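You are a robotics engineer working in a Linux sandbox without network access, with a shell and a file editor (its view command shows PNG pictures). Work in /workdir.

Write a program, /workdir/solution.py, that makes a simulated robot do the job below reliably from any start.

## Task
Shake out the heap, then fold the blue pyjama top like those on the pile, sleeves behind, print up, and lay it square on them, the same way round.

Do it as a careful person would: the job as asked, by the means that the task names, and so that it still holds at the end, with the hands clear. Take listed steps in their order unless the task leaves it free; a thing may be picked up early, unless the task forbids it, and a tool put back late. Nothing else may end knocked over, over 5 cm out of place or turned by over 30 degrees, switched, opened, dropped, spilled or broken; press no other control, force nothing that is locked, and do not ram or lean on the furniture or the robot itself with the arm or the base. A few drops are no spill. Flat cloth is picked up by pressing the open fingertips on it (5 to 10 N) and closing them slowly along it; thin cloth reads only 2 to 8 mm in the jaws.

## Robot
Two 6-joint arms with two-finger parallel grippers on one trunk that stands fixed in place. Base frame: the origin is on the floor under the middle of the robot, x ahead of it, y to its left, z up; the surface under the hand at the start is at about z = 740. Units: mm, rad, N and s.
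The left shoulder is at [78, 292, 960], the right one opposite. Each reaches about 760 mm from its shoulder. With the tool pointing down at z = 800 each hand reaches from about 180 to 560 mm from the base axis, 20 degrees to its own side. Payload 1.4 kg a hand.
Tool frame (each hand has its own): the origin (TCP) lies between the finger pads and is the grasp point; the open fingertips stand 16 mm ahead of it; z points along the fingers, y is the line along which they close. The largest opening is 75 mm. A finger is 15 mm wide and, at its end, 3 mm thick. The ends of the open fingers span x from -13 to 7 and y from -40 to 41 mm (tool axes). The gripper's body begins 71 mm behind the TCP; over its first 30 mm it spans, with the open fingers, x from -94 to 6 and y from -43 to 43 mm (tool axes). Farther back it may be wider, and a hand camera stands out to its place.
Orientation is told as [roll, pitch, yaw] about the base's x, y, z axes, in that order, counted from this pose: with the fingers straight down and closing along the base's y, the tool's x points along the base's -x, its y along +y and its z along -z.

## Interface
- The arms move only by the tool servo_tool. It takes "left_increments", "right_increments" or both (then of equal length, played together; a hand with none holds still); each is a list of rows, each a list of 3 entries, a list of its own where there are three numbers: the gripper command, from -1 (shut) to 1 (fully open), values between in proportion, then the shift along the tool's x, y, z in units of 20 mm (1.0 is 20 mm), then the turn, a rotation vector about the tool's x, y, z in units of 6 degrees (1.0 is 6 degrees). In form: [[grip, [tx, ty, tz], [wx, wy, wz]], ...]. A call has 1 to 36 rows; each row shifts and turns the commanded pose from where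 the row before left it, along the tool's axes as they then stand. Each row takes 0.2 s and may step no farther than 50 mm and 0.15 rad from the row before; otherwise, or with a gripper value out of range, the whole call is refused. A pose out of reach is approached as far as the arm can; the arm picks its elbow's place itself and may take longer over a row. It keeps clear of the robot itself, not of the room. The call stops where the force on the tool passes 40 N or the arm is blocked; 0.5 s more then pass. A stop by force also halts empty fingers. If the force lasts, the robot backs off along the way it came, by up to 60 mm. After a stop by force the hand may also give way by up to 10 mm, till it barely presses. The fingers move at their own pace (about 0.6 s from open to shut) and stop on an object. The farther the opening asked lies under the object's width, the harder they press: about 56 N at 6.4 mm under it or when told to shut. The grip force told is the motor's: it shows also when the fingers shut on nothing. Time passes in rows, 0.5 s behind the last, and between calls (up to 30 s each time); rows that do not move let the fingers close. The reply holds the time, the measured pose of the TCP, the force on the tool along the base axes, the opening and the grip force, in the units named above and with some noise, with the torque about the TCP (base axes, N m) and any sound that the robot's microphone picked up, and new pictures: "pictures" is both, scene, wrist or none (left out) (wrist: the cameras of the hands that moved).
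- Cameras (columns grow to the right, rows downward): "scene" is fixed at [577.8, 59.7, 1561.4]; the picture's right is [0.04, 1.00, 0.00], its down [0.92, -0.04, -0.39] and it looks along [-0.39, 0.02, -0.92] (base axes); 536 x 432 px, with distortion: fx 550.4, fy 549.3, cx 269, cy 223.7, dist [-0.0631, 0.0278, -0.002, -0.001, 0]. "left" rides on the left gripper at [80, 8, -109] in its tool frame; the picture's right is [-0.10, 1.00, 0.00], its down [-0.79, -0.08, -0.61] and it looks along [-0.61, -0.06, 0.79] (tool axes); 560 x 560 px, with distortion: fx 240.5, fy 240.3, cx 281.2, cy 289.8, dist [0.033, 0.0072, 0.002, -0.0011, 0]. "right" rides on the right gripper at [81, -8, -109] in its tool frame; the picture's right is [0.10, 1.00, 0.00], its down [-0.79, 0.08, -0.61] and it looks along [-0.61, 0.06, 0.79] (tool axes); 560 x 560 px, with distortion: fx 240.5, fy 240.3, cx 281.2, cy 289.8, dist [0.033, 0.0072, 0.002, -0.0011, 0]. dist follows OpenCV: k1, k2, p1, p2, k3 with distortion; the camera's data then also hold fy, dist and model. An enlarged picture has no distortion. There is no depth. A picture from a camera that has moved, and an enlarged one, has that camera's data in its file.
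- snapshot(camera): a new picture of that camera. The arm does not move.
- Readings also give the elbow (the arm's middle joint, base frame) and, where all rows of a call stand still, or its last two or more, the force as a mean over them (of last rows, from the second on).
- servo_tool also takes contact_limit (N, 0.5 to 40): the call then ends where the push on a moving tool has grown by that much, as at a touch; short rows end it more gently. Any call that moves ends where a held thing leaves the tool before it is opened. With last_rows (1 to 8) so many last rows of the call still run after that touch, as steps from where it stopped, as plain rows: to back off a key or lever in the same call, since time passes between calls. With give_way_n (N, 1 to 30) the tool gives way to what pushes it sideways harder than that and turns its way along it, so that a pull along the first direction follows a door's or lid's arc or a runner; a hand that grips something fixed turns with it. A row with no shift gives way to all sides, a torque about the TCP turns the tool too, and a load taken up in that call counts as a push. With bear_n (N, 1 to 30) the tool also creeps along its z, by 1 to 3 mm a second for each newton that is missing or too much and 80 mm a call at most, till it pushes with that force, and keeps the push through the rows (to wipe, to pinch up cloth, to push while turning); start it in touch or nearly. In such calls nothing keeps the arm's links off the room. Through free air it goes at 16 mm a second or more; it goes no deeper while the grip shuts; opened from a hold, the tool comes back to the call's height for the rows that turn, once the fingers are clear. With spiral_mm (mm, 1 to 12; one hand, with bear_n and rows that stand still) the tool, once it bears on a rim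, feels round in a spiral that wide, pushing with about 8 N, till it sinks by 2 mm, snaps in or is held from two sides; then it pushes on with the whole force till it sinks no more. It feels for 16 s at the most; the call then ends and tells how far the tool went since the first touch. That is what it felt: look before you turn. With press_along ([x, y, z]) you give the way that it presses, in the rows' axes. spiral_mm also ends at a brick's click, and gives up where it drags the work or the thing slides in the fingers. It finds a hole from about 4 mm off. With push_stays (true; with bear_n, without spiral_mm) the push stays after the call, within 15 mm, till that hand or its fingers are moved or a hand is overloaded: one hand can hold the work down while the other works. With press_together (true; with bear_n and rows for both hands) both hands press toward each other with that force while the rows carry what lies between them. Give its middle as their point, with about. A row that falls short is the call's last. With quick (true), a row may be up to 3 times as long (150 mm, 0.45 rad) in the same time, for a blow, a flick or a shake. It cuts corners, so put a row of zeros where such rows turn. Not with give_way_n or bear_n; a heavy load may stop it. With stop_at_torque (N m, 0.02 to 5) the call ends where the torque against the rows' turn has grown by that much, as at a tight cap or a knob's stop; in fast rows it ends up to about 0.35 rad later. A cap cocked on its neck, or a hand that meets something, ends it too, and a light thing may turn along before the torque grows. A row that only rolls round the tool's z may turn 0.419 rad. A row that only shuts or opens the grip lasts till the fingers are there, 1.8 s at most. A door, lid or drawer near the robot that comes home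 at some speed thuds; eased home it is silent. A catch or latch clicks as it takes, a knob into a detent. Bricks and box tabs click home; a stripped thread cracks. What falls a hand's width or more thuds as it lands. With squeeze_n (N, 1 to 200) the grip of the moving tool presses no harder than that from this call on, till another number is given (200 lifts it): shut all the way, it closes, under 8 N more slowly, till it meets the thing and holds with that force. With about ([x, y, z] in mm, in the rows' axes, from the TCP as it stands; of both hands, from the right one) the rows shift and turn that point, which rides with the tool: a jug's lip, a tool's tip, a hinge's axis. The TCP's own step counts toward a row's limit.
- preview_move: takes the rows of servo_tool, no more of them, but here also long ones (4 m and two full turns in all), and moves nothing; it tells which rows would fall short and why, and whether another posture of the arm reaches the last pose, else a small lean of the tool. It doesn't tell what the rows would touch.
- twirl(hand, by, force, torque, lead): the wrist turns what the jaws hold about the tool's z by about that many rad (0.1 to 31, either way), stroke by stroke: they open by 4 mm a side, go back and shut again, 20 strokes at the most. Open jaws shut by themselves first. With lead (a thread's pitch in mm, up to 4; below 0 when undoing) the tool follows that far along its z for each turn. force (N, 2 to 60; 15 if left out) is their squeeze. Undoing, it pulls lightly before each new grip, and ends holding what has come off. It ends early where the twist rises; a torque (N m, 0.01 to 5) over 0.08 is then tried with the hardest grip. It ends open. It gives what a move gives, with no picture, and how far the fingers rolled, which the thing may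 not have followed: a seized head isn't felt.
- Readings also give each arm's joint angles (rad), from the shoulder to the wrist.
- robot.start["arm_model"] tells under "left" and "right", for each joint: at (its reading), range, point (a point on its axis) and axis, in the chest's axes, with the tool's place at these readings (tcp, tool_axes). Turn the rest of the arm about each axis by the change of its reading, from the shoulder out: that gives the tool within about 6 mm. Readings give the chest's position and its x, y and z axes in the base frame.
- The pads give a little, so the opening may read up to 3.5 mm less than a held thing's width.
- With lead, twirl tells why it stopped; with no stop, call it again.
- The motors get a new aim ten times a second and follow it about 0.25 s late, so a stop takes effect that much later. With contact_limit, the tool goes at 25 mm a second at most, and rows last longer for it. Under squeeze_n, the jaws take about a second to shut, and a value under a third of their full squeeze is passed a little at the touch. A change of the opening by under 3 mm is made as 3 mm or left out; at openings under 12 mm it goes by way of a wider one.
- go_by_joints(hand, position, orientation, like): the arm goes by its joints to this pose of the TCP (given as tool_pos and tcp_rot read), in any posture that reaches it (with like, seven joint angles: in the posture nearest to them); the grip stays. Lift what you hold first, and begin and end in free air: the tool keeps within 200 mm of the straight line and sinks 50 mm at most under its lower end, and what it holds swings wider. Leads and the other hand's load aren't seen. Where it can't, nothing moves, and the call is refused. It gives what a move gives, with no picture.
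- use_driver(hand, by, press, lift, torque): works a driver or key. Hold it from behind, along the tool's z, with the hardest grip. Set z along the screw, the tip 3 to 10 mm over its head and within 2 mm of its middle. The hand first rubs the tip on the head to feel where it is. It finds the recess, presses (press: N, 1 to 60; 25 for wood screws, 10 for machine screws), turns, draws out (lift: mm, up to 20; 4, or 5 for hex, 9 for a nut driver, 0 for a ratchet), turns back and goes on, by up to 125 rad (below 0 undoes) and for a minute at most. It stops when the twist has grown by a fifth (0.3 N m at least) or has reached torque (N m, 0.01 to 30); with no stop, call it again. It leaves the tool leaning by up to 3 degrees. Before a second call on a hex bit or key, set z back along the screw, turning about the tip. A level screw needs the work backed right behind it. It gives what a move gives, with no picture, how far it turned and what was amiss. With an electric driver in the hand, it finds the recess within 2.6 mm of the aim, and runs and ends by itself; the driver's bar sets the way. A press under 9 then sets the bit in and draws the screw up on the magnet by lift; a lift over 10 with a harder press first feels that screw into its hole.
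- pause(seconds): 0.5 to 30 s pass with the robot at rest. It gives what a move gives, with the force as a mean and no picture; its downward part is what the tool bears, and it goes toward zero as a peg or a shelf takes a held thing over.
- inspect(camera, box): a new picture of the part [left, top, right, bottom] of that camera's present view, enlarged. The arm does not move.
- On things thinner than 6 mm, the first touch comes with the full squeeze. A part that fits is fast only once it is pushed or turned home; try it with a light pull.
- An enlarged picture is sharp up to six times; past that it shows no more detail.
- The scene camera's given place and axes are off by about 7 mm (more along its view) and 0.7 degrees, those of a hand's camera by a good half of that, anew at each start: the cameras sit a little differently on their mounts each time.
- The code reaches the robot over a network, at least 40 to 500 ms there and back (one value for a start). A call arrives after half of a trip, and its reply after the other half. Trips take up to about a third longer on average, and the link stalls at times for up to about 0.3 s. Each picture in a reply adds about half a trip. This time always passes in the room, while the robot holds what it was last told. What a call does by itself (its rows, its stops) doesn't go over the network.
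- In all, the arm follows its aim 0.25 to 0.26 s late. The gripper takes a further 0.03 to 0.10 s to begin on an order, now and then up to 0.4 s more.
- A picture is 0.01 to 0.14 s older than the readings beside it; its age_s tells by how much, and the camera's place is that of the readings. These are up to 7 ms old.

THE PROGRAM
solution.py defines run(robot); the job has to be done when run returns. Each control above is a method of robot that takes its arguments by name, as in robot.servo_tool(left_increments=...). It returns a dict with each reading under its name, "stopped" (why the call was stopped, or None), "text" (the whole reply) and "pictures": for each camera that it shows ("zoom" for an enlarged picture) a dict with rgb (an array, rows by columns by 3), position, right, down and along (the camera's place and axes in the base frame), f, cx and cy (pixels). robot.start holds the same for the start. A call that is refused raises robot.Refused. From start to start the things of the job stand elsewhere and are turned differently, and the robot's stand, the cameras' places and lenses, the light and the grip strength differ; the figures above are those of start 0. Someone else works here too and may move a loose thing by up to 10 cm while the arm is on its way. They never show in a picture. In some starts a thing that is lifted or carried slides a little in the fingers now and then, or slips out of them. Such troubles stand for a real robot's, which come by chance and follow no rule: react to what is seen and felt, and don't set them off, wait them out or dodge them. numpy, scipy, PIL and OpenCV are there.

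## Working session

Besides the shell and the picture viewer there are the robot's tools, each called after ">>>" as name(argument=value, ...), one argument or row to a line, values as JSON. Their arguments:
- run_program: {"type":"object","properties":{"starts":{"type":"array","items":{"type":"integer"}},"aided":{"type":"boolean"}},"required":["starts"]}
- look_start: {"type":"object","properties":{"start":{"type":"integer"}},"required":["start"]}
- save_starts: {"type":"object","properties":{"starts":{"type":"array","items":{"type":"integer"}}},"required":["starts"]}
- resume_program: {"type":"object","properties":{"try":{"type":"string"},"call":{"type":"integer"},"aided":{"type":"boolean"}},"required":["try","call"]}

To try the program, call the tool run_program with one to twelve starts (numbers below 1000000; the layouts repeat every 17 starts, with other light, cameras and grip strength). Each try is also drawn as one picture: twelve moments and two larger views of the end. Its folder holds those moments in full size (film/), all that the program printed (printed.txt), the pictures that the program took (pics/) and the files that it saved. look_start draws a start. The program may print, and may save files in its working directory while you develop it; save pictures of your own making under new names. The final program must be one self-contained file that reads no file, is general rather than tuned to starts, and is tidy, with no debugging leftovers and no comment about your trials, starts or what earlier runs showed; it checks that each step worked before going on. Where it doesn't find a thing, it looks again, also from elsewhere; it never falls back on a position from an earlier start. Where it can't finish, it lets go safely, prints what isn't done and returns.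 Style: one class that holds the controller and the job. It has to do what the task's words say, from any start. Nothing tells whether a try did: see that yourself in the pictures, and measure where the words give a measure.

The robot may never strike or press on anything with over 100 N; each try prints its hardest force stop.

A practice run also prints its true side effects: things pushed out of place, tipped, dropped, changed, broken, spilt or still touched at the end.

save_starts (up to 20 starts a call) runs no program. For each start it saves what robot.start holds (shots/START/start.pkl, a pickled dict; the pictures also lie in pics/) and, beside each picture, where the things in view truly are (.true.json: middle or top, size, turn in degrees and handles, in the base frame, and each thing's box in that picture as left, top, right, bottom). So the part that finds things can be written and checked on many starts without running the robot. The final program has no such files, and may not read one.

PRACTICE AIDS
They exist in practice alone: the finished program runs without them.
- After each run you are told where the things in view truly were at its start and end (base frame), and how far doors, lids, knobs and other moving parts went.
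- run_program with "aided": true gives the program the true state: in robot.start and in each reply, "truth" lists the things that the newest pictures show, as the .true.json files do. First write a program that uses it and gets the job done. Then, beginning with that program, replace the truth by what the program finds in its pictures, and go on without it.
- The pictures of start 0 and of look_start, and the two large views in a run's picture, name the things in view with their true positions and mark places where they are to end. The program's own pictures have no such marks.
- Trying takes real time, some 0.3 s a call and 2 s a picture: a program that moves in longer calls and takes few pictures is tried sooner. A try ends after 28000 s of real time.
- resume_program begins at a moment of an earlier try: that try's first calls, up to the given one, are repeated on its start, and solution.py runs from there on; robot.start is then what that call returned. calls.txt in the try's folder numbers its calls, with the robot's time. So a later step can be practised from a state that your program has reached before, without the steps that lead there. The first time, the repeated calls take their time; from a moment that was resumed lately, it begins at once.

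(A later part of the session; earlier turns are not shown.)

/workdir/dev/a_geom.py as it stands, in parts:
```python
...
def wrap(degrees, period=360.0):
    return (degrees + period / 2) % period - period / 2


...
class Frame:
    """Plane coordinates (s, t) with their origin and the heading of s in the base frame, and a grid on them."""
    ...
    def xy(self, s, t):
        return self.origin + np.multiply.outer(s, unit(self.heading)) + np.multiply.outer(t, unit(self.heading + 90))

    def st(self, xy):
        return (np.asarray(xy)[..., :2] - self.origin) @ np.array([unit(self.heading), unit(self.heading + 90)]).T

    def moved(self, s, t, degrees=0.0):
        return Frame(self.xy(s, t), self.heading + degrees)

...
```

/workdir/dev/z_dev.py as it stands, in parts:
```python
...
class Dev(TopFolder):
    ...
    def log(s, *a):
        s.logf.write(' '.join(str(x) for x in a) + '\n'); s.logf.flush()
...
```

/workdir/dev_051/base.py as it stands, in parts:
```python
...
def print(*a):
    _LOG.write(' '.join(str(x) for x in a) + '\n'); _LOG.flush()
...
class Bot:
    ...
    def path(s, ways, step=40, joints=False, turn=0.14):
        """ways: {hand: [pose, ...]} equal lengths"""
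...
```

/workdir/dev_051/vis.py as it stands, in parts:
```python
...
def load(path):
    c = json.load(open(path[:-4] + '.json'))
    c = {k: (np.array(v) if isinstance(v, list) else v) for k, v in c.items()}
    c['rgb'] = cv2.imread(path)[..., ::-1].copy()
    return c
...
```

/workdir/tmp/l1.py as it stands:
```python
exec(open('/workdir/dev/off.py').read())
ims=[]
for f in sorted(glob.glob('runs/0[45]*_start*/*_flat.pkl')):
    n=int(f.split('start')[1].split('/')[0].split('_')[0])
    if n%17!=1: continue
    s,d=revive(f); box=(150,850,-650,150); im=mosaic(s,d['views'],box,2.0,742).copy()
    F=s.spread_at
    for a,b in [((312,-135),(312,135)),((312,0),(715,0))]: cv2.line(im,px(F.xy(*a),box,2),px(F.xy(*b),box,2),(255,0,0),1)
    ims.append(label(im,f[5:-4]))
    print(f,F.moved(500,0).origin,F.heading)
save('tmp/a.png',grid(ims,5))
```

```bash
cd /workdir; export OMP_NUM_THREADS=1; python3 tmp/sum.py 054; for n in 222 239 256 273; do echo == $n; grep -v '^t \|^pile\|^PILE\|^push\|^score' runs/054_start$n/log.txt | cut -c1-200 | head -50; done; sed -i 's/0\[45\]\*/054/' tmp/l1.py; python3 tmp/l1.py
```

```text
221(0) fold -106,-106 collar 100,109 near -76,-85 far 87,85 neck 102,14 top 816 hem 95,88 | off 5/0 lays 1 pushes 5
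222(1) | off 0/0 lays 0 pushes 0 missed missed SETBACK the cloth slipped out of a hand SETBACK the hem does not lie free EXC Unfinished('the blue top is not to be seen') [('run', 15
223(2) fold -101,-98 collar 121,115 near -72,-75 far 98,84 neck 107,0 top 813 hem 94,103 | off 8/-3 lays 1 pushes 9
224(3) fold -111,-108 collar 100,111 near -75,-79 far 68,84 neck 86,6 top 822 hem 100,67 | off 13/2 lays 1 pushes 5
226(5) fold -115,-114 collar 104,102 near -71,-81 far 78,86 neck 87,14 top 818 hem 82,84 | off 5/-2 lays 1 pushes 10
230(9) fold -105,-118 collar 87,99 near -85,-91 far 75,84 neck 88,3 top 819 hem 89,91 | off 17/7 lays 2 pushes 6
231(10) fold -87,-119 collar 115,85 near -80,-78 far 87,101 neck 106,24 top 816 hem 80,111 | off 19/-2 lays 2 pushes 8
236(15) fold -105,-131 collar 100,93 near -102,-83 far 49,86 neck 79,25 top 826 hem 81,95 | off 6/-7 lays 1 pushes 6
237(16) fold -114,-109 collar 87,88 near -72,-93 far 89,98 neck 93,5 top 822 hem 84,81 | off 16/10 lays 1 pushes 14
239(1) | off 0/0 lays 0 pushes 0 missed STOP SETBACK the top does not lie flat SETBACK the hem does not lie free SETBACK the cloth slipped out of a hand EXC Unfinished('the top does not come to lie neatly') [('run
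256(1) fold -104,-104 collar 98,92 near -74,-83 far 56,93 neck 101,-3 top 829 hem 91,88 | off 20/-8 lays 1 pushes 14 STOP STOP
273(1) | off 0/0 lays 0 pushes 0 missed SETBACK the top does not lie flat SETBACK the top does not lie flat SETBACK the top does not lie flat EXC Unfinished('the top does not come to lie neatly') [('run
== 222
222 {}
costs 70 2 1768
LAYOUT (array([ -93., -826.]), -15) (array([ 452., -250.]), 2) (array([ 500., -322.]), 17) (array([ 446., -114.]), -52) (array([ 420., -390.]), -79) [349, -268, 805, 972]
cuffs [[395.0, -219.0], [417.0, -451.0]]
shift left [14.  4.] [12.2 -1.3] 0.87
shift right [-4. -2.] [-3.4 -1.1] 0.99
SETBACK the cloth slipped out of a hand
cuffs [[460.0, -114.0], [362.0, -474.0]]
shift left [-1.  1.] [-0.5  1. ] 0.97
shift right [-9. -4.] [-7.2 -2.2] 0.98
missed ['right']
missed ['right']
hem [[484.0, 191.0], [560.0, 6.0]] 200
SETBACK the hem does not lie free
cuffs [[385.0, 0.0], [301.0, -472.0]]
shift left [15.  2.] [11.6  0.2] 0.93
shift right [-13.  -1.] [-10.8   0.7] 0.88
EXC Unfinished('the blue top is not to be seen') [('run', 1534), ('work', 1514), ('shake_out', 1575), ('shake_out', 1338), ('find_top', 914), ('search', 909)]
== 239
239 {}
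costs 72 2 1709
LAYOUT (array([ -93., -828.]), -16) (array([ 452., -250.]), 2) (array([ 500., -322.]), 17) (array([ 446., -114.]), -52) (array([ 420., -390.]), -79) [349, -269, 803, 960]
cuffs [[391.0, -215.0], [381.0, -453.0]]
shift left [15.  1.] [13.5 -2.9] 0.92
shift right [-8. -2.] [-7.  -0.7] 0.91
hem [[626.0, 131.0], [616.0, -161.0]] 292
shift left [22.  7.] [22.   6.9] 0.97
shift right [  2. -15.] [ 0.2 -9.1] 0.94
hem width 277 273
TRUE neck [78. 27.] own [[460, -123], [425, 144], [86, 124], [142, -168]] top 782.0
FLAT -166 s 34.0 451.0 sides [-134.5  164.3]
SETBACK the top does not lie flat
cuffs [[586.0, -108.0], [720.0, -444.0]]
shift right [  0. -19.] [ -6.2 -13.3] 0.99
missed ['right']
cuffs [[289.0, -242.0], [373.0, -508.0]]
shift left [-4. -8.] [-2.4 -3.4] 0.96
shift right [-16. -16.] [-14.9 -11.4] 0.91
hem [[587.0, 223.0], [666.0, -180.0]] 411
SETBACK the hem does not lie free
cuffs [[531.0, -16.0], [623.0, -428.0]]
shift right [-4.  7.] [-4.2  6.9] 0.94
cuffs [[482.0, -43.0], [628.0, -421.0]]
shift left [8. 6.] [7.3 2.7] 0.91
shift right [-4.  2.] [-3.5  2.5] 0.93
hem [[636.0, 184.0], [610.0, -124.0]] 308
shift left [17.  7.] [17.5  5.2] 0.87
shift right [-12.  -7.] [-12.3  -5.6] 0.95
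SETBACK the cloth slipped out of a hand
EXC Unfinished('the top does not come to lie neatly') [('run', 1534), ('work', 1527)]
== 256
256 {}
costs 73 2 1706
LAYOUT (array([ -92., -831.]), -15) (array([ 452., -250.]), 2) (array([ 500., -322.]), 17) (array([ 446., -114.]), -52) (array([ 420., -390.]), -79) [346, -268, 807, 972]
cuffs [[387.0, -218.0], [405.0, -452.0]]
shift left [10.  0.] [ 9.5 -1.8] 0.85
shift right [-4. -3.] [-3.3 -2. ] 1.0
hem [[610.0, 124.0], [580.0, -169.0]] 295
shift left [13.  4.] [13.1  3.7] 0.92
shift right [ -7. -14.] [-7.7 -9.7] 0.95
hem width 281 279
TRUE neck [54. 36.] own [[439, -136], [438, 139], [87, 158], [146, -140]] top 778.0
FLAT -159 s 28.0 434.0 sides [-145.4  160.6]
shift left [ 1. -6.] [9.2 1.8] 0.98
shift right [ 2. -9.] [-6.6 -8.5] 0.98
mid width 266 277 272
TRUE neck [11. 12.] own [[38, -141], [37, 140], [81, 159], [105, -155]] top 779.0
HALF L 226 skew -3.6 packet [  13. -155.] [230. 175.] body 13.0
TRUE neck [ 9. 11.] own [[36, -143], [34, 138], [78, 158], [103, -157]] top 779.0
HALF L 224 skew -4.3 packet [  15. -156.] [229. 173.] body 15.0
shift left [-4. -4.] [6.2 5.3] 0.98
shift right [  1. -10.] [-3.  -9.2] 0.99
LAY corners [[103, -59], [91, 103], [-103, 92], [-107, -63]] neck [96. -4.] top 823.0 own [[91, 27], [83, -15], [-8, 60], [17, -9]]
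laid [0. 0.] error [-5.8  1.5]
RESULT [-106.  -82.] [106. 110.] area 35736
PRINT 0.81 [-44.8  28.9] -6
SCORE corners [[85, -82], [92, 104], [-102, 94], [-107, -68]] neck [96. -1.] top 821.0 own [[91, 27], [84, -15], [-7, 61], [17, -9]]
== 273
273 {}
costs 73 2 1713
LAYOUT (array([ -94., -828.]), -15) (array([ 452., -250.]), 2) (array([ 500., -322.]), 17) (array([ 446., -114.]), -52) (array([ 420., -390.]), -79) [345, -273, 809, 976]
cuffs [[401.0, -223.0], [387.0, -451.0]]
shift left [9. 5.] [ 7.4 -0.1] 0.95
shift right [ -9. -10.] [-6.5 -7.3] 0.96
hem [[629.0, 133.0], [610.0, -158.0]] 292
shift left [12.  1.] [11.3  3.2] 0.96
shift right [-10. -10.] [-10.6  -7. ] 0.93
hem width 274 270
TRUE neck [247. 106.] own [[502, -192], [590, 39], [286, 188], [216, -119]] top 778.0
FLAT -135 s 180.0 585.0 sides [-106.8  231.2]
SETBACK the top does not lie flat
cuffs [[543.0, -89.0], [715.0, -429.0]]
shift right [ -6. -19.] [-10.  -15.5] 0.97
cuffs [[538.0, -93.0], [540.0, -429.0]]
shift left [21.  5.] [5.9 3.5] 0.82
shift right [ -6. -13.] [ -3.6 -10.4] 0.98
hem [[586.0, 213.0], [639.0, -73.0]] 291
shift left [18.  2.] [17.3  4.2] 0.9
shift right [-6. -9.] [-7.2 -6.6] 0.94
hem width 259 257
TRUE neck [56. 41.] own [[455, -111], [377, 136], [98, 132], [155, -159]] top 781.0
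FLAT -171 s 26.0 442.0 sides [-118.4  166.4]
SETBACK the top does not lie flat
cuffs [[574.0, -132.0], [682.0, -482.0]]
shift right [5. 3.] [3.1 1.9] 0.92
cuffs [[468.0, -140.0], [686.0, -460.0]]
shift right [  0. -20.] [ -6.5 -13.6] 0.94
cuffs [[482.0, -121.0], [474.0, -479.0]]
shift left [2. 8.] [0. 0.] 0.76
shift right [-8. -1.] [-6.9  0.2] 0.96
missed ['right']
hem [[569.0, 69.0], [513.0, -223.0]] 297
shift left [21.  5.] [21.1  4.4] 0.97
shift right [-8. -8.] [-8.1 -5.2] 0.95
hem width 285 281
TRUE neck [213.  79.] own [[489, -187], [602, 74], [297, 197], [219, -112]] top 777.0
FLAT -136 s 186.0 602.0 sides [-126.7  218. ]
SETBACK the top does not lie flat
EXC Unfinished('the top does not come to lie neatly') [('run', 1534), ('work', 1527)]
runs/054_start239/04_flat.pkl [ 500. -322.] 17.09546680016772
runs/054_start256/04_flat.pkl [ 500. -322.] 17.09546680016772
runs/054_start273/04_flat.pkl [ 500. -322.] 17.09546680016772
runs/054_start273/08_flat.pkl [ 500. -322.] 17.09546680016772
runs/054_start273/13_flat.pkl [ 500. -322.] 17.09546680016772
```

View /workdir/tmp/a.png

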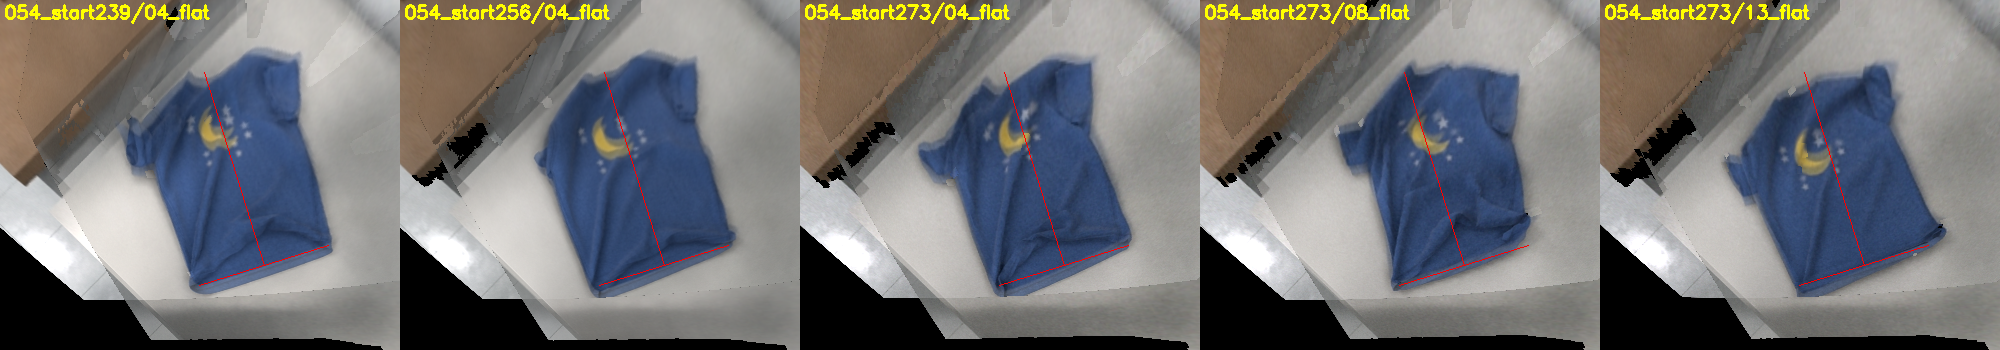

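```bash
cd /workdir; grep -A22 '^hem \[' runs/054_start239/log.txt | head -26 | cut -c1-260; echo; grep -A22 '^hem \[' runs/054_start273/log.txt | head -22 | cut -c1-260; echo; grep -A22 '^hem \[' runs/054_start221/log.txt | head -22 | cut -c1-260; echo;  grep -A22 '^cuffs' runs/054_start222/log.txt | head -70 | cut -c1-260; ls runs/054_start239/film
```

```text
hem [[626.0, 131.0], [616.0, -161.0]] 292
t 90.8 real 403  | l [ 563 -121  827] e[-1  2  2] F[-5  3  1] g30.3 | r [ 569 -380  829] e[-6  3  5] F[-4  1 -1] g33.3
shift left [22.  7.] [22.   6.9] 0.97
shift right [  2. -15.] [ 0.2 -9.1] 0.94
t 93.4 real 406  | l [ 581 -103  779] e[ 2 -1  9] F[-2  1  2] g30.3 | r [ 569 -386  781] e[1 3 9] F[-4  1  2] g33.3
t 95.1 real 413  | l [ 580 -102  745] e[ 5 -4 13] F[0 1 2] g30.3 | r [ 569 -388  747] e[ 5  3 13] F[-6  2  3] g33.3
t 96.8 real 428  | l [ 580 -102  727] e[ 12 -10  28] F[-5  4  4] g1.2 | r [ 569 -388  735] e[ 5  3 24] F[2 0 6] g1.8
t 100.5 real 464  | l [ 412 -200 1150] e[  3  -2 -13] F[-3  6 -5] g1.2 | r [ 487 -452 1155] e[ 1 -2 -8] F[ 0  1 -4] g1.5
t 102.5 real 482  | l [ 406 -195 1227] e[  2  -1 -12] F[-1  4 -2] g1.2 | r [ 487 -465 1232] e[-4  1  1] F[-4  4 -6] g1.5
hem width 277 273
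t 104.3 real 495  | l [ 406 -195 1227] e[ 4 -2 -4] F[-2  6 -4] g1.2 | r [ 487 -465 1232] e[-5 -1  1] F[-3  4 -6] g1.5
t 108.5 real 524  | l [ 653 -120 1194] e[ 0  1 -2] F[-6  5 -2] g1.2 | r [ 730 -391 1200] e[-7  0 -1] F[-6  1 -2] g1.5
t 114.5 real 594  | l [ 273 -236  771] e[ 5 -3 11] F[0 2 1] g1.2 | r [ 352 -510  771] e[1 3 7] F[0 1 1] g1.5
t 115.8 real 607  | l [ 273 -236  771] e[ 4 -3 10] F[-1  5  1] g26.4 | r [ 352 -510  771] e[0 3 5] F[-1  1  2] g25.5
t 117.5 real 618  | l [ 275 -236  846] e[ 1 -3  7] F[-4  8 -1] g26.4 | r [ 355 -507  844] e[-5 -1 -7] F[-1  0 -3] g25.5
t 120.6 real 624  | l [ 309  -37 1110] e[ 5 -5 -6] F[ 2 -4  2] g26.4 | r [ 260 -307 1110] e[ 4 -2 -3] F[-1  0 -3] g25.5
TRUE neck [78. 27.] own [[460, -123], [425, 144], [86, 124], [142, -168]] top 782.0
FLAT -166 s 34.0 451.0 sides [-134.5  164.3]
SETBACK the top does not lie flat
t 122.9 real 627  | l [ 309  -37 1110] e[ 5 -5 -6] F[ 2 -2  0] g40.2
t 124.1 real 628  | l [ 309  -37 1111] e[ 5 -4 -7] F[ 1 -2 -1] g40.2
t 127.3 real 631  | l [ 290  300 1090] e[-1  1  3] F[ 2 -1  3] g40.2
t 128.7 real 633  | r [ 260 -307 1110] e[ 4 -2 -2] F[ 0  0 -1] g39.6
--
hem [[587.0, 223.0], [666.0, -180.0]] 411
SETBACK the hem does not lie free

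hem [[629.0, 133.0], [610.0, -158.0]] 292
t 89.3 real 422  | l [ 567 -118  827] e[ 0 -1 10] F[-1  1  2] g32.9 | r [ 564 -379  829] e[-3  4  3] F[-4  0  0] g32.6
shift left [12.  1.] [11.3  3.2] 0.96
shift right [-10. -10.] [-10.6  -7. ] 0.93
t 91.6 real 424  | l [ 573 -104  779] e[ 2 -3 12] F[0 1 2] g32.9 | r [ 554 -384  781] e[2 2 6] F[2 1 1] g32.6
t 93.5 real 433  | l [ 572 -102  745] e[ 2 -3 12] F[-3  2  2] g32.9 | r [ 552 -385  747] e[ 5  2 13] F[1 0 4] g32.6
t 95.1 real 449  | l [ 572 -102  727] e[  8 -10  28] F[-6  3  4] g1.9 | r [ 552 -385  736] e[ 4  2 22] F[-6  2  6] g1.9
t 98.6 real 488  | l [ 412 -202 1150] e[  2  -5 -18] F[ 1  1 -4] g1.9 | r [ 487 -451 1154] e[ 2 -1 -9] F[ 6 -1  3] g1.9
t 100.0 real 500  | l [ 410 -191 1228] e[  1  -4 -11] F[ 4 -8  6] g1.9 | r [ 488 -459 1232] e[  0   0 -12] F[-1  2 -3] g1.9
hem width 274 270
t 101.7 real 512  | l [ 410 -191 1228] e[ 0 -1  0] F[-3  7 -4] g1.9 | r [ 488 -459 1232] e[-2  1  0] F[-4  3 -6] g1.9
t 105.5 real 541  | l [ 654 -121 1194] e[-1 -1 -3] F[-6  4 -2] g1.9 | r [ 730 -388 1200] e[-4 -1 -4] F[-8  1 -3] g1.5
t 111.2 real 599  | l [ 273 -239  771] e[ 6 -1  9] F[-4 12  2] g1.9 | r [ 352 -507  770] e[4 4 5] F[0 2 2] g1.5
t 112.4 real 614  | l [ 273 -239  771] e[ 4 -1  9] F[-1  6  1] g25.5 | r [ 352 -507  770] e[2 2 5] F[0 0 1] g25.5
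t 114.0 real 627  | l [ 275 -238  845] e[-2  2 -7] F[ 3 -8 -1] g25.5 | r [ 356 -505  843] e[-3  2 -6] F[ 3 -2 -2] g25.5
t 117.1 real 632  | l [ 309  -37 1110] e[ 2 -2 -6] F[-2  3 -4] g25.5 | r [ 260 -307 1110] e[ 2  0 -4] F[ 0 -1 -2] g25.5
TRUE neck [247. 106.] own [[502, -192], [590, 39], [286, 188], [216, -119]] top 778.0
FLAT -135 s 180.0 585.0 sides [-106.8  231.2]
SETBACK the top does not lie flat
t 119.2 real 635  | l [ 309  -37 1110] e[ 2 -2 -6] F[ 0 -1  0] g39.6
t 120.2 real 636  | l [ 309  -37 1111] e[ 2 -1 -4] F[-4  4 -5] g39.6
t 123.3 real 639  | l [ 290  300 1090] e[1 1 1] F[ 2 -1  4] g39.6

hem [[591.0, 148.0], [609.0, -138.0]] 287
t 64.8 real 329  | l [585 127 829] e[-2  2  3] F[ 4 -2  0] g30.2 | r [ 601 -141  828] e[-1  0  3] F[-11  -1  -1] g32.5
shift left [22.  6.] [22.1  5.4] 0.97
shift right [ 7. -7.] [ 7.6 -2.6] 0.96
t 66.8 real 332  | l [605 140 781] e[-2  1  6] F[-3 -1  2] g30.2 | r [ 607 -153  780] e[1 1 6] F[-15  -1   1] g32.5
t 68.3 real 338  | l [607 139 747] e[ 2  0 13] F[-2  0  2] g30.2 | r [ 607 -154  746] e[ 4  2 14] F[-3  0  3] g32.5
t 70.2 real 352  | l [607 139 730] e[12 -4 29] F[ 8 -1  5] g1.8 | r [ 607 -154  731] e[ 9  4 28] F[-3 -1  5] g1.5
t 73.2 real 381  | l [ 450  120 1154] e[ 2  1 -7] F[ 0  0 -2] g1.8 | r [ 450 -140 1154] e[ 3  1 -5] F[6 2 4] g1.5
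t 74.8 real 393  | l [ 447  130 1232] e[  2  -2 -11] F[-2  3 -5] g1.8 | r [ 447 -150 1232] e[  1   1 -11] F[5 3 5] g1.5
hem width 272 269
t 76.8 real 408  | l [ 447  130 1232] e[-3  1  8] F[-2  3 -4] g1.8 | r [ 447 -150 1232] e[2 6 3] F[-4 -5 -8] g1.5
t 80.1 real 435  | l [ 699  131 1199] e[-4  0 -7] F[-8  2 -4] g1.8 | r [ 699 -150 1199] e[-5  0  0] F[-8 -2 -4] g1.5
t 85.4 real 479  | l [307 129 771] e[ 5 -1  6] F[1 0 1] g1.8 | r [ 308 -149  770] e[7 3 6] F[0 0 2] g1.5
t 86.5 real 488  | l [307 129 771] e[4 0 6] F[1 0 1] g25.8 | r [ 308 -149  770] e[6 3 6] F[1 1 3] g26.5
t 87.6 real 497  | l [308 130 842] e[-2  1 -7] F[-2  0 -3] g25.8 | r [ 308 -150  842] e[-4 -4 -5] F[ 0  2 -4] g26.5
t 90.0 real 508  | l [ 302  136 1110] e[ 1 -2 -4] F[-1  1 -3] g25.8 | r [ 297 -149 1110] e[ 0  0 -5] F[-1  1 -2] g26.5
TRUE neck [20. -4.] own [[427, -156], [440, 148], [131, 210], [120, -180]] top 777.0
FLAT -177 s 23.0 436.0 sides [-157.4  148.3]
t 95.5 real 516  | l [511 118 829] e[-5 -2  3] F[-11   5   0] g43.8 | r [ 522 -148  829] e[-5 -1  5] F[-4 -1  1] g44.5
shift left [4. 5.] [9.4 3.4] 0.97
shift right [ 0. -2.] [-9.5 -1.9] 0.99
t 97.5 real 519  | l [520 119 781] e[-2 -3  8] F[-2  1  2] g43.8 | r [ 512 -152  781] e[0 0 7] F[2 1 2] g44.5

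cuffs [[395.0, -219.0], [417.0, -451.0]]
t 48.7 real 166  | l [ 399 -215  878] e[3 1 5] F[-9  9 -1] g30.6 | r [ 425 -441  880] e[-1 -3 -5] F[ 4 -2  0] g30.4
shift left [14.  4.] [12.2 -1.3] 0.87
shift right [-4. -2.] [-3.4 -1.1] 0.99
t 51.0 real 171  | l [ 414 -205  780] e[ 0 -1  6] F[-4  3  1] g30.6 | r [ 420 -444  782] e[ 2 -2  4] F[0 0 2] g30.4
t 53.0 real 186  | l [ 414 -205  746] e[ 2 -3 11] F[0 0 1] g29.4 | r [ 419 -442  748] e[ 3 -3 11] F[0 0 6] g30.6
t 59.0 real 271  | l [ 414 -205  727] e[ 3 -6 28] F[-6  7  7] g2.6 | r [ 419 -442  745] e[ 3 -4 13] F[-2  1  7] g0.5
t 60.4 real 288  | l [ 414 -205  847] e[ -3   5 -13] F[-8  7 -3] g2.6 | r [ 419 -442  865] e[-5 -1 -7] F[ 0  1 -2] g0.5
t 63.7 real 319  | l [ 385  -75 1017] e[ 1 -3 -7] F[-5  7 -4] g2.4 | r [ 400 -431 1016] e[ 2 -1 -3] F[ 4 -2  2] g0.5
t 65.2 real 329  | l [ 372  -39 1106] e[ 1 -7 -9] F[-1  4 -6] g2.4 | r [ 390 -467 1106] e[-3  2 -2] F[-3  4 -5] g0.5
t 66.3 real 336  | l [ 371  -20 1106] e[ 0 -7 -5] F[ 1 -3  1] g2.4 | r [ 391 -487 1106] e[-3  1 -1] F[-2  2 -2] g0.5
t 67.3 real 343  | l [ 371    0 1107] e[-1 -8 -5] F[ 2 -5  3] g2.4 | r [ 392 -507 1106] e[-5  8 -3] F[-2  5 -5] g0.5
t 68.8 real 354  | l [ 371    0 1107] e[ -4 -10   9] F[-5  4 -5] g2.4 | r [ 392 -507 1106] e[-2  2 -2] F[-3  5 -5] g0.5
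t 71.2 real 371  | l [ 587    6 1103] e[-6 -8  3] F[ 0 -2  2] g2.4 | r [ 608 -496 1102] e[-5  4 -4] F[-6  4 -4] g0.5
t 74.7 real 399  | l [283  -8 771] e[  8 -11   7] F[ 2 -2  1] g2.4 | r [ 304 -505  771] e[2 4 0] F[3 1 3] g0.3
SETBACK the cloth slipped out of a hand
t 76.0 real 411  | r [ 304 -505  771] e[1 1 0] F[1 1 1] g40.3
t 77.0 real 421  | r [ 304 -505  860] e[ 0  4 -7] F[-1  1 -3] g40.3
t 79.5 real 443  | r [ 290 -300 1090] e[ 2 -2 -3] F[-1  0 -3] g40.3
t 84.6 real 491  | l [ 318 -224  787] e[2 0 9] F[2 0 0] g2.4
t 85.8 real 503  | l [ 318 -224  787] e[2 0 8] F[-4  7  0] g40.3
t 87.1 real 510  | l [ 318 -223  899] e[  2   3 -12] F[  6 -13   1] g40.3
t 89.5 real 514  | l [ 294  -48 1110] e[-1 -4 -6] F[-2  2 -3] g40.3 | r [ 260 -313 1110] e[ 2  2 -2] F[1 1 0] g40.3
cuffs [[460.0, -114.0], [362.0, -474.0]]
t 95.5 real 524  | l [ 445 -125  879] e[ 0 -2  5] F[ 0 -1  2] g30.4 | r [ 381 -463  880] e[3 4 6] F[-1  0  1] g30.4
shift left [-1.  1.] [-0.5  1. ] 0.97
shift right [-9. -4.] [-7.2 -2.2] 0.98
t 97.9 real 530  | l [ 436 -126  781] e[3 1 9] F[ 1 -1  2] g30.4 | r [ 375 -464  782] e[4 1 6] F[1 1 2] g30.4
t 99.3 real 541  | l [ 433 -127  747] e[ 4 -1 13] F[1 0 3] g30.4 | r [ 372 -465  748] e[ 4 -1 10] F[-2  2  6] g30.4
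t 100.9 real 556  | l [ 433 -127  731] e[10 -9 28] F[-3  3  5] g2.2 | r [ 372 -465  746] e[ 3 -1 12] F[-2  2  6] g0.0
missed ['right']
t 102.3 real 572  | r [ 372 -465  746] e[ 4  0 13] F[0 0 1] g30.1
t 104.0 real 590  | r [ 372 -457  880] e[ 0  1 -7] F[ 0  0 -1] g38.1
t 105.9 real 610  | r [ 373 -456  782] e[ 1 -1  7] F[0 0 2] g38.1
t 107.3 real 624  | r [ 372 -456  748] e[ 2 -2 11] F[-1  0  7] g38.1
t 109.0 real 643  | r [ 372 -456  746] e[ 3  0 13] F[-2  1  8] g0.0
missed ['right']
t 110.4 real 659  | r [ 372 -456  746] e[ 5 -2 14] F[ 1 -1  2] g30.1
t 112.2 real 682  | r [ 370 -450  880] e[-2  1 -6] F[ 0 -1 -2] g46.1
t 114.1 real 703  | r [ 371 -449  782] e[ 3 -1  6] F[-1 -1  2] g46.1
t 115.5 real 724  | r [ 369 -448  748] e[ 2  0 12] F[-1  0  5] g46.1
t 117.2 real 744  | r [ 369 -448  745] e[ 2  2 14] F[-2  0  8] g2.2
t 118.4 real 757  | l [ 433 -127  851] e[ -1   1 -16] F[ 5 -7 -2] g2.2 | r [ 369 -448  865] e[-1  5 -4] F[-4  3 -3] g2.2
t 124.3 real 810  | l [ 385  -75 1017] e[  1  -4 -13] F[ 3 -6  0] g2.2 | r [ 400 -431 1016] e[-4  0 -8] F[ 0  2 -2] g2.2
t 125.8 real 823  | l [ 372  -39 1106] e[  2 -14 -12] F[ 1 -3 -2] g2.2 | r [ 390 -467 1106] e[-4 11 -3] F[-2  5 -3] g2.2
t 127.4 real 835  | l [ 372  -39 1106] e[  1 -10   3] F[-2  1 -4] g2.4 | r [ 390 -467 1106] e[-7  8  3] F[-4  6 -6] g2.2
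--
cuffs [[385.0, 0.0], [301.0, -472.0]]
t 158.3 real 946  | l [380 -12 880] e[-3 -2  7] F[0 0 2] g30.2 | r [ 311 -465  880] e[0 1 3] F[0 0 1] g30.2
shift left [15.  2.] [11.6  0.2] 0.93
shift right [-13.  -1.] [-10.8   0.7] 0.88
t 160.7 real 949  | l [390 -13 782] e[ 0 -3  7] F[0 0 1] g30.2 | r [ 299 -465  782] e[ 3 -2  7] F[1 1 3] g30.2
t 162.1 real 956  | l [390 -11 748] e[ 1 -5 10] F[-1  1  2] g30.2 | r [ 297 -464  749] e[ 2 -2 11] F[-1  2  8] g30.2
t 168.2 real 1012  | l [390 -11 738] e[ 0 -5 18] F[-2  0  8] g3.7 | r [ 297 -464  752] e[ 1 -1  8] F[0 1 6] g1.0
t 169.5 real 1024  | l [390 -11 858] e[-4 -2 -9] F[ 3 -2 -1] g3.7 | r [ 297 -464  872] e[-3 -1 -5] F[-2  1 -4] g1.0
t 171.8 real 1044  | l [ 385  -75 1017] e[  1  -2 -12] F[-5  7 -6] g3.5 | r [ 400 -431 1016] e[-2 -2 -7] F[ 2 -1 -2] g1.0
t 173.2 real 1059  | l [ 372  -39 1106] e[  2  -3 -10] F[-1  1 -3] g3.5 | r [ 390 -467 1106] e[-1  1 -1] F[-2  4 -4] g1.0
t 174.3 real 1067  | l [ 371  -20 1106] e[ 0 -3 -8] F[ 1 -4  0] g3.5 | r [ 391 -487 1106] e[-1  0 -1] F[-2  4 -4] g1.0
t 175.3 real 1074  | l [ 371    0 1107] e[-2 -1 -6] F[-3  3 -5] g3.5 | r [ 392 -507 1106] e[-1 -1  0] F[2 1 1] g1.0
t 176.8 real 1088  | l [ 371    0 1107] e[ 7 -1 -2] F[-2  2 -2] g3.5 | r [ 392 -507 1106] e[0 1 7] F[-5  3 -5] g1.0
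t 179.3 real 1108  | l [ 587   10 1103] e[-3  3 -2] F[-9  6 -5] g3.5 | r [ 608 -499 1102] e[-6 -1  6] F[-8  4 -5] g1.0
t 182.8 real 1148  | l [283  -5 771] e[4 0 2] F[ 1 -1  0] g3.5 | r [ 304 -509  771] e[ 4 -1  6] F[2 0 3] g1.0
t 183.9 real 1167  | l [283  -5 771] e[2 1 1] F[0 0 1] g30.6 | r [ 304 -509  771] e[ 4 -1  6] F[0 0 1] g29.9
t 185.1 real 1176  | l [283  -4 842] e[-3  0 -6] F[ 4 -6 -1] g30.6 | r [ 303 -507  842] e[ 0 -1 -3] F[ 1 -1 -2] g29.9
t 187.8 real 1196  | l [ 265  -31 1110] e[ 2 -2 -8] F[-1  1 -2] g30.6 | r [ 258 -272 1110] e[ 5 -3 -3] F[2 1 2] g29.9
t 192.3 real 1226  | l [ 297  300 1130] e[3 0 1] F[ 0 -1  3] g30.6 | r [  39 -535 1130] e[ 0  0 -3] F[ 0  1 -2] g29.9
t 195.0 real 1243  | l [ 228  468 1130] e[-2  1 -1] F[-1 -1 -3] g30.6 | r [ 212 -481 1130] e[ 1  0 -2] F[-2  0 -4] g29.9
t 198.4 real 1267  | l [ 265  182 1130] e[-1  2 -2] F[2 0 4] g30.6 | r [ 296 -300 1130] e[ 0 -2 -1] F[ 1 -1  2] g29.9
EXC Unfinished('the blue top is not to be seen') [('run', 1534), ('work', 1514), ('shake_out', 1575), ('shake_out', 1338), ('find_top', 914), ('search', 909)]
t 199.8 real 1276  | l [ 265  182 1130] e[-1  2 -2] F[2 1 2] g39.5
00_0s.png
01_50s.png
02_73s.png
03_86s.png
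04_109s.png
05_127s.png
06_153s.png
07_182s.png
08_217s.png
09_246s.png
10_291s.png
11_342s.png
```

View /workdir/runs/054_start222/film.png

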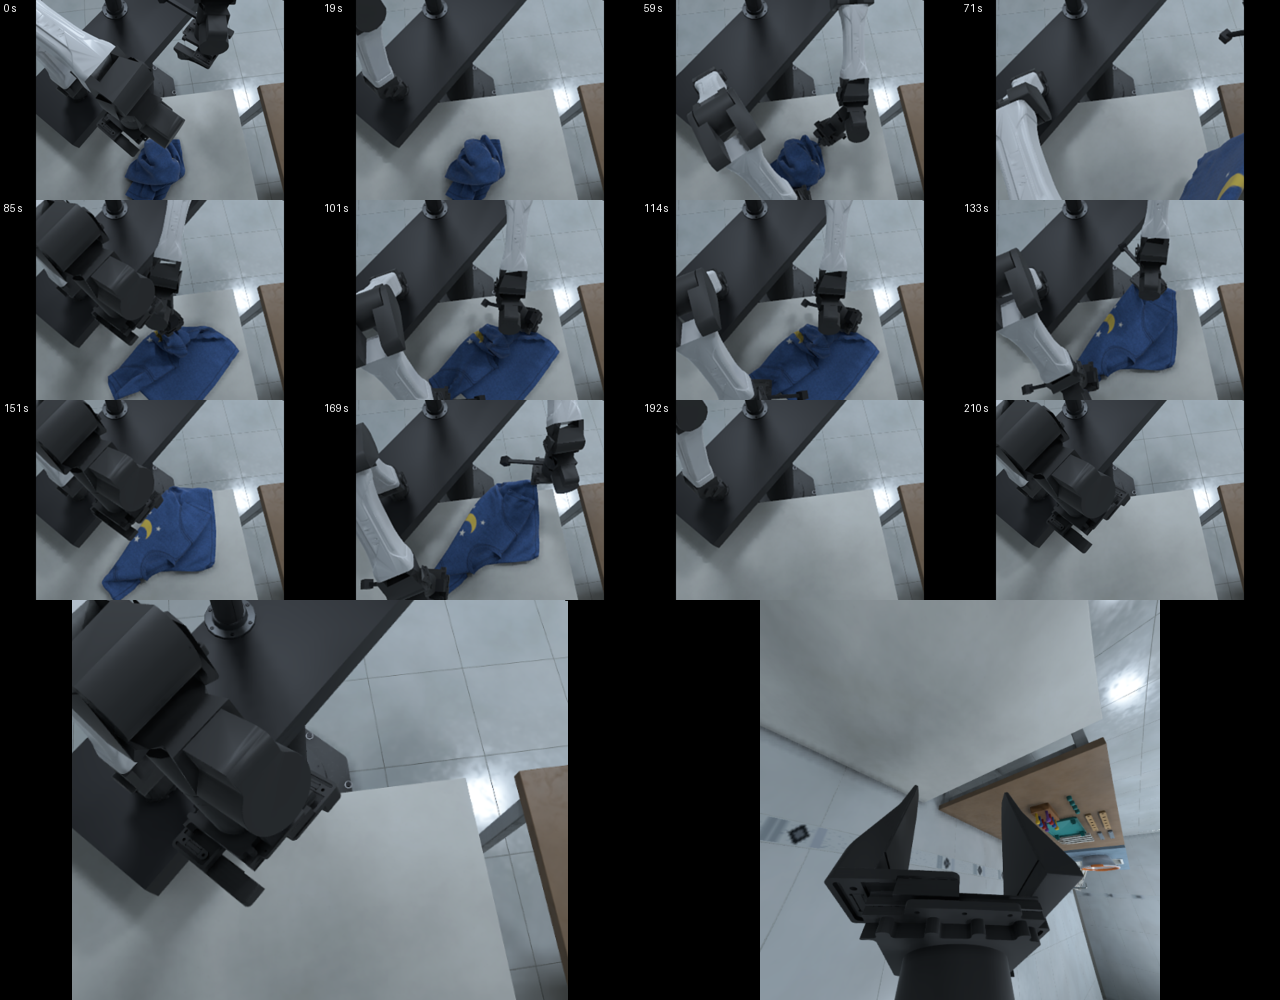

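```bash
cd /workdir; export OMP_NUM_THREADS=1; cat runs/05[2-4]_start*/log.txt | grep -o ' g0\.[0-9]' | sort | uniq -c; cat > tmp/fl.py <<'E'
exec(open('/workdir/dev/off.py').read())
import re
rows=[]
for f in sorted(glob.glob('runs/05[0-4]_start*/*_flat.pkl')):
    n=int(f.split('start')[1].split('/')[0].split('_')[0])
    d=pickle.load(open(f,'rb')); t=d['truth'].get('blue')
    if not t: continue
    S=Frame(*d['state']['spread_at'][1:]); G=S.moved(717,0,180); F=Frame(*d['frame'])
    own=np.array(t['own_corners'])[:,:2]; nk=np.array(t['neck'])[:2]
    def m(X):
        o=X.st(own); h=o[:2]; h=h[np.argsort(h[:,1])]; return [X.st(nk)[0],X.st(nk)[1],h[:,0].mean(),h[:,1].mean(),np.degrees(np.arctan2(h[1,0]-h[0,0],h[1,1]-h[0,1]))]
    L=open(os.path.dirname(f)+'/log.txt').read()
    half=re.findall(r'HALF L (\d+) skew (\S+)',L)
    r=m(G)+m(F)+[*G.st(F.origin),wrap(F.heading-G.heading)]; rows.append([n%17]+r)
    print(f[5:-9],n%17,np.round(r).astype(int),half[:1])
rows=np.array(rows); k=rows[:,0]!=1
for kk in (k,~k): print(np.median(rows[kk,1:],0), 1.48*np.median(abs(rows[kk,1:]-np.median(rows[kk,1:],0)),0))
E
python3 tmp/fl.py; grep -H RESULT runs/054*/log.txt
```

```text
   3241  g0.0
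      1  g0.3
      8  g0.5
      8  g0.6
      1  g0.7
     24  g0.8
     16  g0.9
050_start81/04 13 [ 28  16 416 -10   0  41  17 429 -14   1 -13  -1   1] [('215', '-2.2')]
050_start82/04 14 [ 13  11 398 -12  -6  16 -14 401 -11  -9  -2  26  -4] [('205', '3.5')]
050_start84/04 16 [ 16 -23 431   4  -2  19  15 435  14   1  -2 -39   4] [('213', '0.4')]
050_start85/04 0 [ 24  -2 402   2  -2  14   6 392   2  -1  10  -9   1] [('213', '-0.4')]
050_start86/04 1 [ 23   1 409 -10   1  26  17 412  -1   2  -3 -17   1] [('209', '-6.3')]
050_start86/08 1 [  97  -94  369  -11    8  122    4  406  -17   29  -16 -142   21] [('209', '-6.3')]
050_start86/17 1 [ 414  115   44  -77  -22  605   30  189   37    6 -105 -199   28] [('209', '-6.3')]
050_start86/20 1 [  50   -3  397  -28    2  134   31  454 -105   20  -67  -75   19] [('209', '-6.3')]
050_start87/04 2 [ 13  11 427  11   1  16   0 431  -5   2  -4  11   1] [('216', '-0.5')]
050_start88/04 3 [ 15  15 422  12   4  27  -5 434  -4   4 -12  20  -1] [('208', '-0.6')]
050_start90/04 5 [ 29  64 416   2   7  41   8 433   1  -1 -12  62  -8] [('210', '2.3')]
050_start92/04 7 [ 21  24 413   5   1  19   9 410  -2   0   2  15  -1] [('219', '1.8')]
050_start93/04 8 [ -1  22 396  -4   1   9  -3 406  -4  -3  -9  25  -4] [('209', '-0.2')]
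050_start94/05 9 [ 12  21 404   1  -4  17  -7 410  -8  -7  -5  29  -3] [('215', '-2.3')]
050_start95/04 10 [ 22 -15 430 -12  -3  30   0 438 -10  -1  -8 -16   2] [('218', '-0.0')]
051_start101/04 16 [ 29   5 413  -1  -2  14   7 398   2  -3  15  -2   0] [('216', '1.2')]
051_start109/04 7 [ 25  26 399  -1   0  19   5 395  -8  -2   5  22  -2] [('212', '-0.4')]
051_start111/05 9 [ 18 -15 399   1  -4  16   1 397   5  -2   3 -16   2] [('212', '-1.4')]
051_start81/04 13 [ 24 -17 430  -8   0  37  -4 443  -7   1 -14 -14   2] [('221', '2.1')]
051_start82/04 14 [ 17   9 398  -6  -3  15  -8 397  -5  -5   2  18  -3] [('204', '3.5')]
051_start86/04 1 [ 29 -16 388  -6 -10  57  32 415   6  -5 -24 -54   6] [('213', '-2.0')]
051_start87/04 2 [  9  37 416 -15   2  14   5 424 -12  -3  -5  34  -5] [('219', '1.2')]
051_start92/04 7 [ 28   4 423   4  -1  32   5 427   0  -1  -4  -2   1] [('220', '2.4')]
051_start93/04 8 [ -3  25 408  -6   1   3  -2 415  -9  -3  -6  28  -3] [('217', '1.0')]
051_start94/05 9 [ 20  16 396  -2  -7  21 -19 398 -12 -11   0  36  -4] [('219', '-0.5')]
051_start96/04 11 [ 20  -1 415  -9   6  26 -13 421 -13   5  -5  13  -1] [('206', '-1.9')]
051_start97/05 12 [ 23  14 396   0   0  19 -11 392  -5  -3   4  26  -3] [('208', '-0.4')]
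052_start102/06 0 [ 20 -11 398  -7  -3  27  12 405  13  -2  -7 -24   1] [('217', '0.7')]
052_start103/04 1 [ 55 -48 369  -1   1  50  15 368  12  10   8 -71   9] [('209', '1.1')]
052_start105/04 3 [ 13  31 409   7   1  26 -12 422  -5  -3 -12  45  -5] [('215', '4.8')]
052_start105/08 3 [ 35  73 428  -7   6  31   2 432  -5  -4   5  77 -10] [('215', '4.8')]
052_start106/04 4 [ 33  22 412 -11  -3  30   2 410  -3  -8   3  23  -4] [('213', '1.0')]
052_start108/04 6 [ 28  16 410  -1   1  23  10 405   3  -1   5   7  -2] [('214', '-1.5')]
052_start113/04 11 [ 14   9 400  -9   6  40 -30 426 -28   3 -25  41  -3] [('205', '0.7')]
052_start117/04 15 [  1 -14 418  12  -4  19  -2 437   5  -2 -19 -13   3] [('214', '-0.2')]
052_start117/25 15 [ 69  27 392 -12 -15  38  21 361 -16 -15  31   7   0] [('214', '-0.2')]
052_start117/29 15 [ 10   3 424   2  -2  24   5 438  -1  -1 -14  -3   1] [('214', '-0.2')]
052_start118/04 16 [ 14   2 389   5   5  16   8 391   6   6  -2  -6   1] [('219', '0.8')]
052_start120/04 1 [ 11 -44 418  12  -6  34  14 445  10   2 -21 -63   8] [('212', '-0.3')]
052_start124/04 5 [  7  -3 414  -3   0  21   9 427 -18   4 -13 -13   4] [('209', '3.2')]
052_start128/05 9 [ 25 -19 416   4  -8  23 -17 414  -4  -7   2  -2   1] [('207', '2.5')]
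052_start145/05 9 [  4   1 393   0  -3  19 -20 408 -19  -3 -15  21   0] [('207', '4.0')]
053_start121/04 2 [ 25  -2 392  -3  -1   4   7 371   0   0  21  -9   1] [('216', '0.8')]
053_start123/04 4 [ 28 -17 443  -1  -3  30  -1 445   2  -1  -2 -17   2] [('206', '1.4')]
053_start126/04 7 [ 27  21 408   8  -4  20  16 400   8  -5   7   5  -1] [('214', '0.6')]
053_start130/04 11 [ 22  23 403 -17  -1  19 -16 402 -18  -6   5  40  -6] [('207', '-2.4')]
053_start131/04 12 [ 22  32 391 -14   0  14   2 386  -6  -6   8  32  -6] [('215', '2.3')]
053_start132/04 13 [ 21  34 430  -5   1  32   7 442   2  -4 -11  30  -5] [('218', '1.2')]
053_start133/04 14 [  5 -14 420  -1   1  16 -17 431  -5   1 -11   3   0] [('215', '0.6')]
053_start134/04 15 [ 12 -35 416  -2  -3  26  -1 430  12   0 -14 -35   3] [('214', '-2.4')]
053_start134/07 15 [  8 -10 416  -1  -3  25   9 433  -1  -1 -16 -20   3] [('214', '-2.4')]
053_start137/04 1 [  14  -23  388  -10   -9  184   99  525  -56   18 -107 -194   27] [('222', '-1.1')]
053_start137/07 1 [ 29  49 395 -10 -15  26  29 394 -17 -17   2  22  -2] [('222', '-1.1')]
053_start151/04 15 [ 20  -2 404   2  -6  22 -17 406  -8  -7  -2  15  -1] [('221', '1.4')]
053_start154/04 1 [ 40 -23 418 -17  -6  76  24 454  22  -4 -35 -49   1] []
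053_start162/05 9 [  9  21 404 -10  -2  23 -14 418 -10  -7 -12  37  -5] [('215', '0.6')]
054_start221/04 0 [  0 -11 412  13  -1  20  -4 433  -4   2 -20  -8   3] [('222', '1.3')]
054_start223/04 2 [ 15  18 398  -2   1  24  19 407   5   0  -9   0  -1] [('219', '-0.4')]
054_start224/04 3 [ 13  -1 410   6   2  46 -22 443  -9   1 -33  22  -1] [('210', '0.4')]
054_start226/04 5 [ 17  55 424  -1   9  27  -4 437  -8   2  -9  63  -7] [('205', '2.9')]
054_start230/05 9 [ 14  43 392   0  -6  16  -8 397 -10 -13  -2  52  -6] [('215', '0.2')]
054_start231/04 10 [ 54  18 426   0  -1  59  23 431   2  -1  -5  -6   0] [('223', '-1.6')]
054_start236/04 15 [  7 -10 409   9  -2  34 -13 436   4  -1 -27   2   0] [('216', '-1.3')]
054_start237/04 16 [  8  11 429  -2   0  20   8 441   2  -1 -12   4  -1] [('214', '4.3')]
054_start239/04 1 [ 40  20 403 -15  -5  78  27 442  11  -8 -39  -2  -3] []
054_start256/04 1 [ 27   3 413  -5  -4  54  36 439   2   0 -24 -37   4] [('226', '-3.6')]
054_start273/04 1 [  63   11  413  -10   -7  247  106  546  -77   21 -105 -198   28] []
054_start273/08 1 [ 37  64 389 -17  -9  56  41 416  13 -17 -25  31  -8] []
054_start273/13 1 [  50  -28  407    3   -4  213   79  545  -56   23 -103 -196   27] []
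[ 17.7  11.1 410.8  -1.4  -1.1  21.6   0.3 419.4  -4.4  -1.5  -4.9   8.8  -0.8] [10.  19.3 16.9  7.   3.   8.1 11.8 21.8  8.5  3.3 10.5 25.2  3.2]
[ 40.   -3.2 396.8 -10.1  -5.5  76.   30.2 438.5   1.6   2.  -24.6 -63.4   8.4] [18.6 34.1 18.6  7.8  5.1 68.5 16.1 38.9 27.9 14.2 32.2 90.2 15.5]
runs/054_start221/log.txt:RESULT [-104.  -86.] [114. 100.] area 36808
runs/054_start223/log.txt:RESULT [-108.  -82.] [114. 112.] area 38528
runs/054_start224/log.txt:RESULT [-116.  -88.] [108. 106.] area 38376
runs/054_start226/log.txt:RESULT [-120.  -96.] [100.  98.] area 37180
runs/054_start230/log.txt:RESULT [-104.  -96.] [116.  96.] area 36436
runs/054_start231/log.txt:RESULT [-104.  -90.] [128. 106.] area 37460
runs/054_start236/log.txt:RESULT [-122.  -92.] [102. 102.] area 39552
runs/054_start237/log.txt:RESULT [-106.  -88.] [108. 108.] area 36936
runs/054_start256/log.txt:RESULT [-106.  -82.] [106. 110.] area 35736
```

```bash
cd /workdir; export OMP_NUM_THREADS=1; cat > tmp/fl2.py <<'E'
exec(open('/workdir/dev/off.py').read())
rows=[]
for f in sorted(glob.glob('runs/05[0-4]_start*/*_flat.pkl')):
    n=int(f.split('start')[1].split('/')[0].split('_')[0]); k=int(os.path.basename(f)[:2]); g=os.path.dirname(f)+'/%02d_hem.pkl'%(k+1)
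    if not os.path.exists(g): continue
    d=pickle.load(open(f,'rb')); e=pickle.load(open(g,'rb')); t=e['truth'].get('blue')
    if not t: continue
    S=Frame(*d['state']['spread_at'][1:]); G=S.moved(717,0,180); F=Frame(*d['frame']); H=Frame(*e['frame'])
    o=H.st(np.array(t['own_corners'])[:,:2]); nk=H.st(np.array(t['neck'])[:2]); h=o[:2][np.argsort(o[:2,1])]
    ds=G.st(F.xy(221,0))[0]-221
    r=[n%17,ds,wrap(F.heading-G.heading),h[:,0].mean()-nk[0],h[1,0]-h[0,0],nk[0]]; rows.append(r)
    if n%17==1: print(f,np.round(r))
R=np.array(rows); R=R[(abs(R[:,3])<80)]
for x,y in ((1,3),(2,4),(1,5)):
    p=np.polyfit(R[:,x],R[:,y],1); print(x,y,p,'sd',R[:,y].std(),(R[:,y]-np.polyval(p,R[:,x])).std(),'mean',R[:,x].mean(),R[:,y].mean())
E
python3 tmp/fl2.py; python3 dev/st.py 054 '*' 'hem:-1,end,push:-1' 1.8 6
```

```text
runs/050_start86/04_flat.pkl [  1.  -3.   1.  34. -29.  13.]
runs/051_start86/04_flat.pkl [  1. -25.   6.  17.  14.  12.]
runs/052_start103/04_flat.pkl [ 1.  5.  9. -5. 28. 13.]
runs/052_start120/04_flat.pkl [  1. -23.   8.   0.   8.  12.]
runs/053_start137/07_flat.pkl [  1.   2.  -2.  41. -69.  16.]
runs/054_start256/04_flat.pkl [  1. -25.   4.  26.  -1.  11.]
1 3 [-0.1 14.4] sd 13.69915468365535 13.658726926918455 mean -5.781469484368421 14.942391921421018
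2 4 [-0.3  6.7] sd 23.31366387797913 23.288066319160947 mean -0.8084068690701359 6.9523094156662655
1 5 [-0.  13.6] sd 4.705846707256526 4.703838565350304 mean -5.781469484368421 13.663080165962079
```

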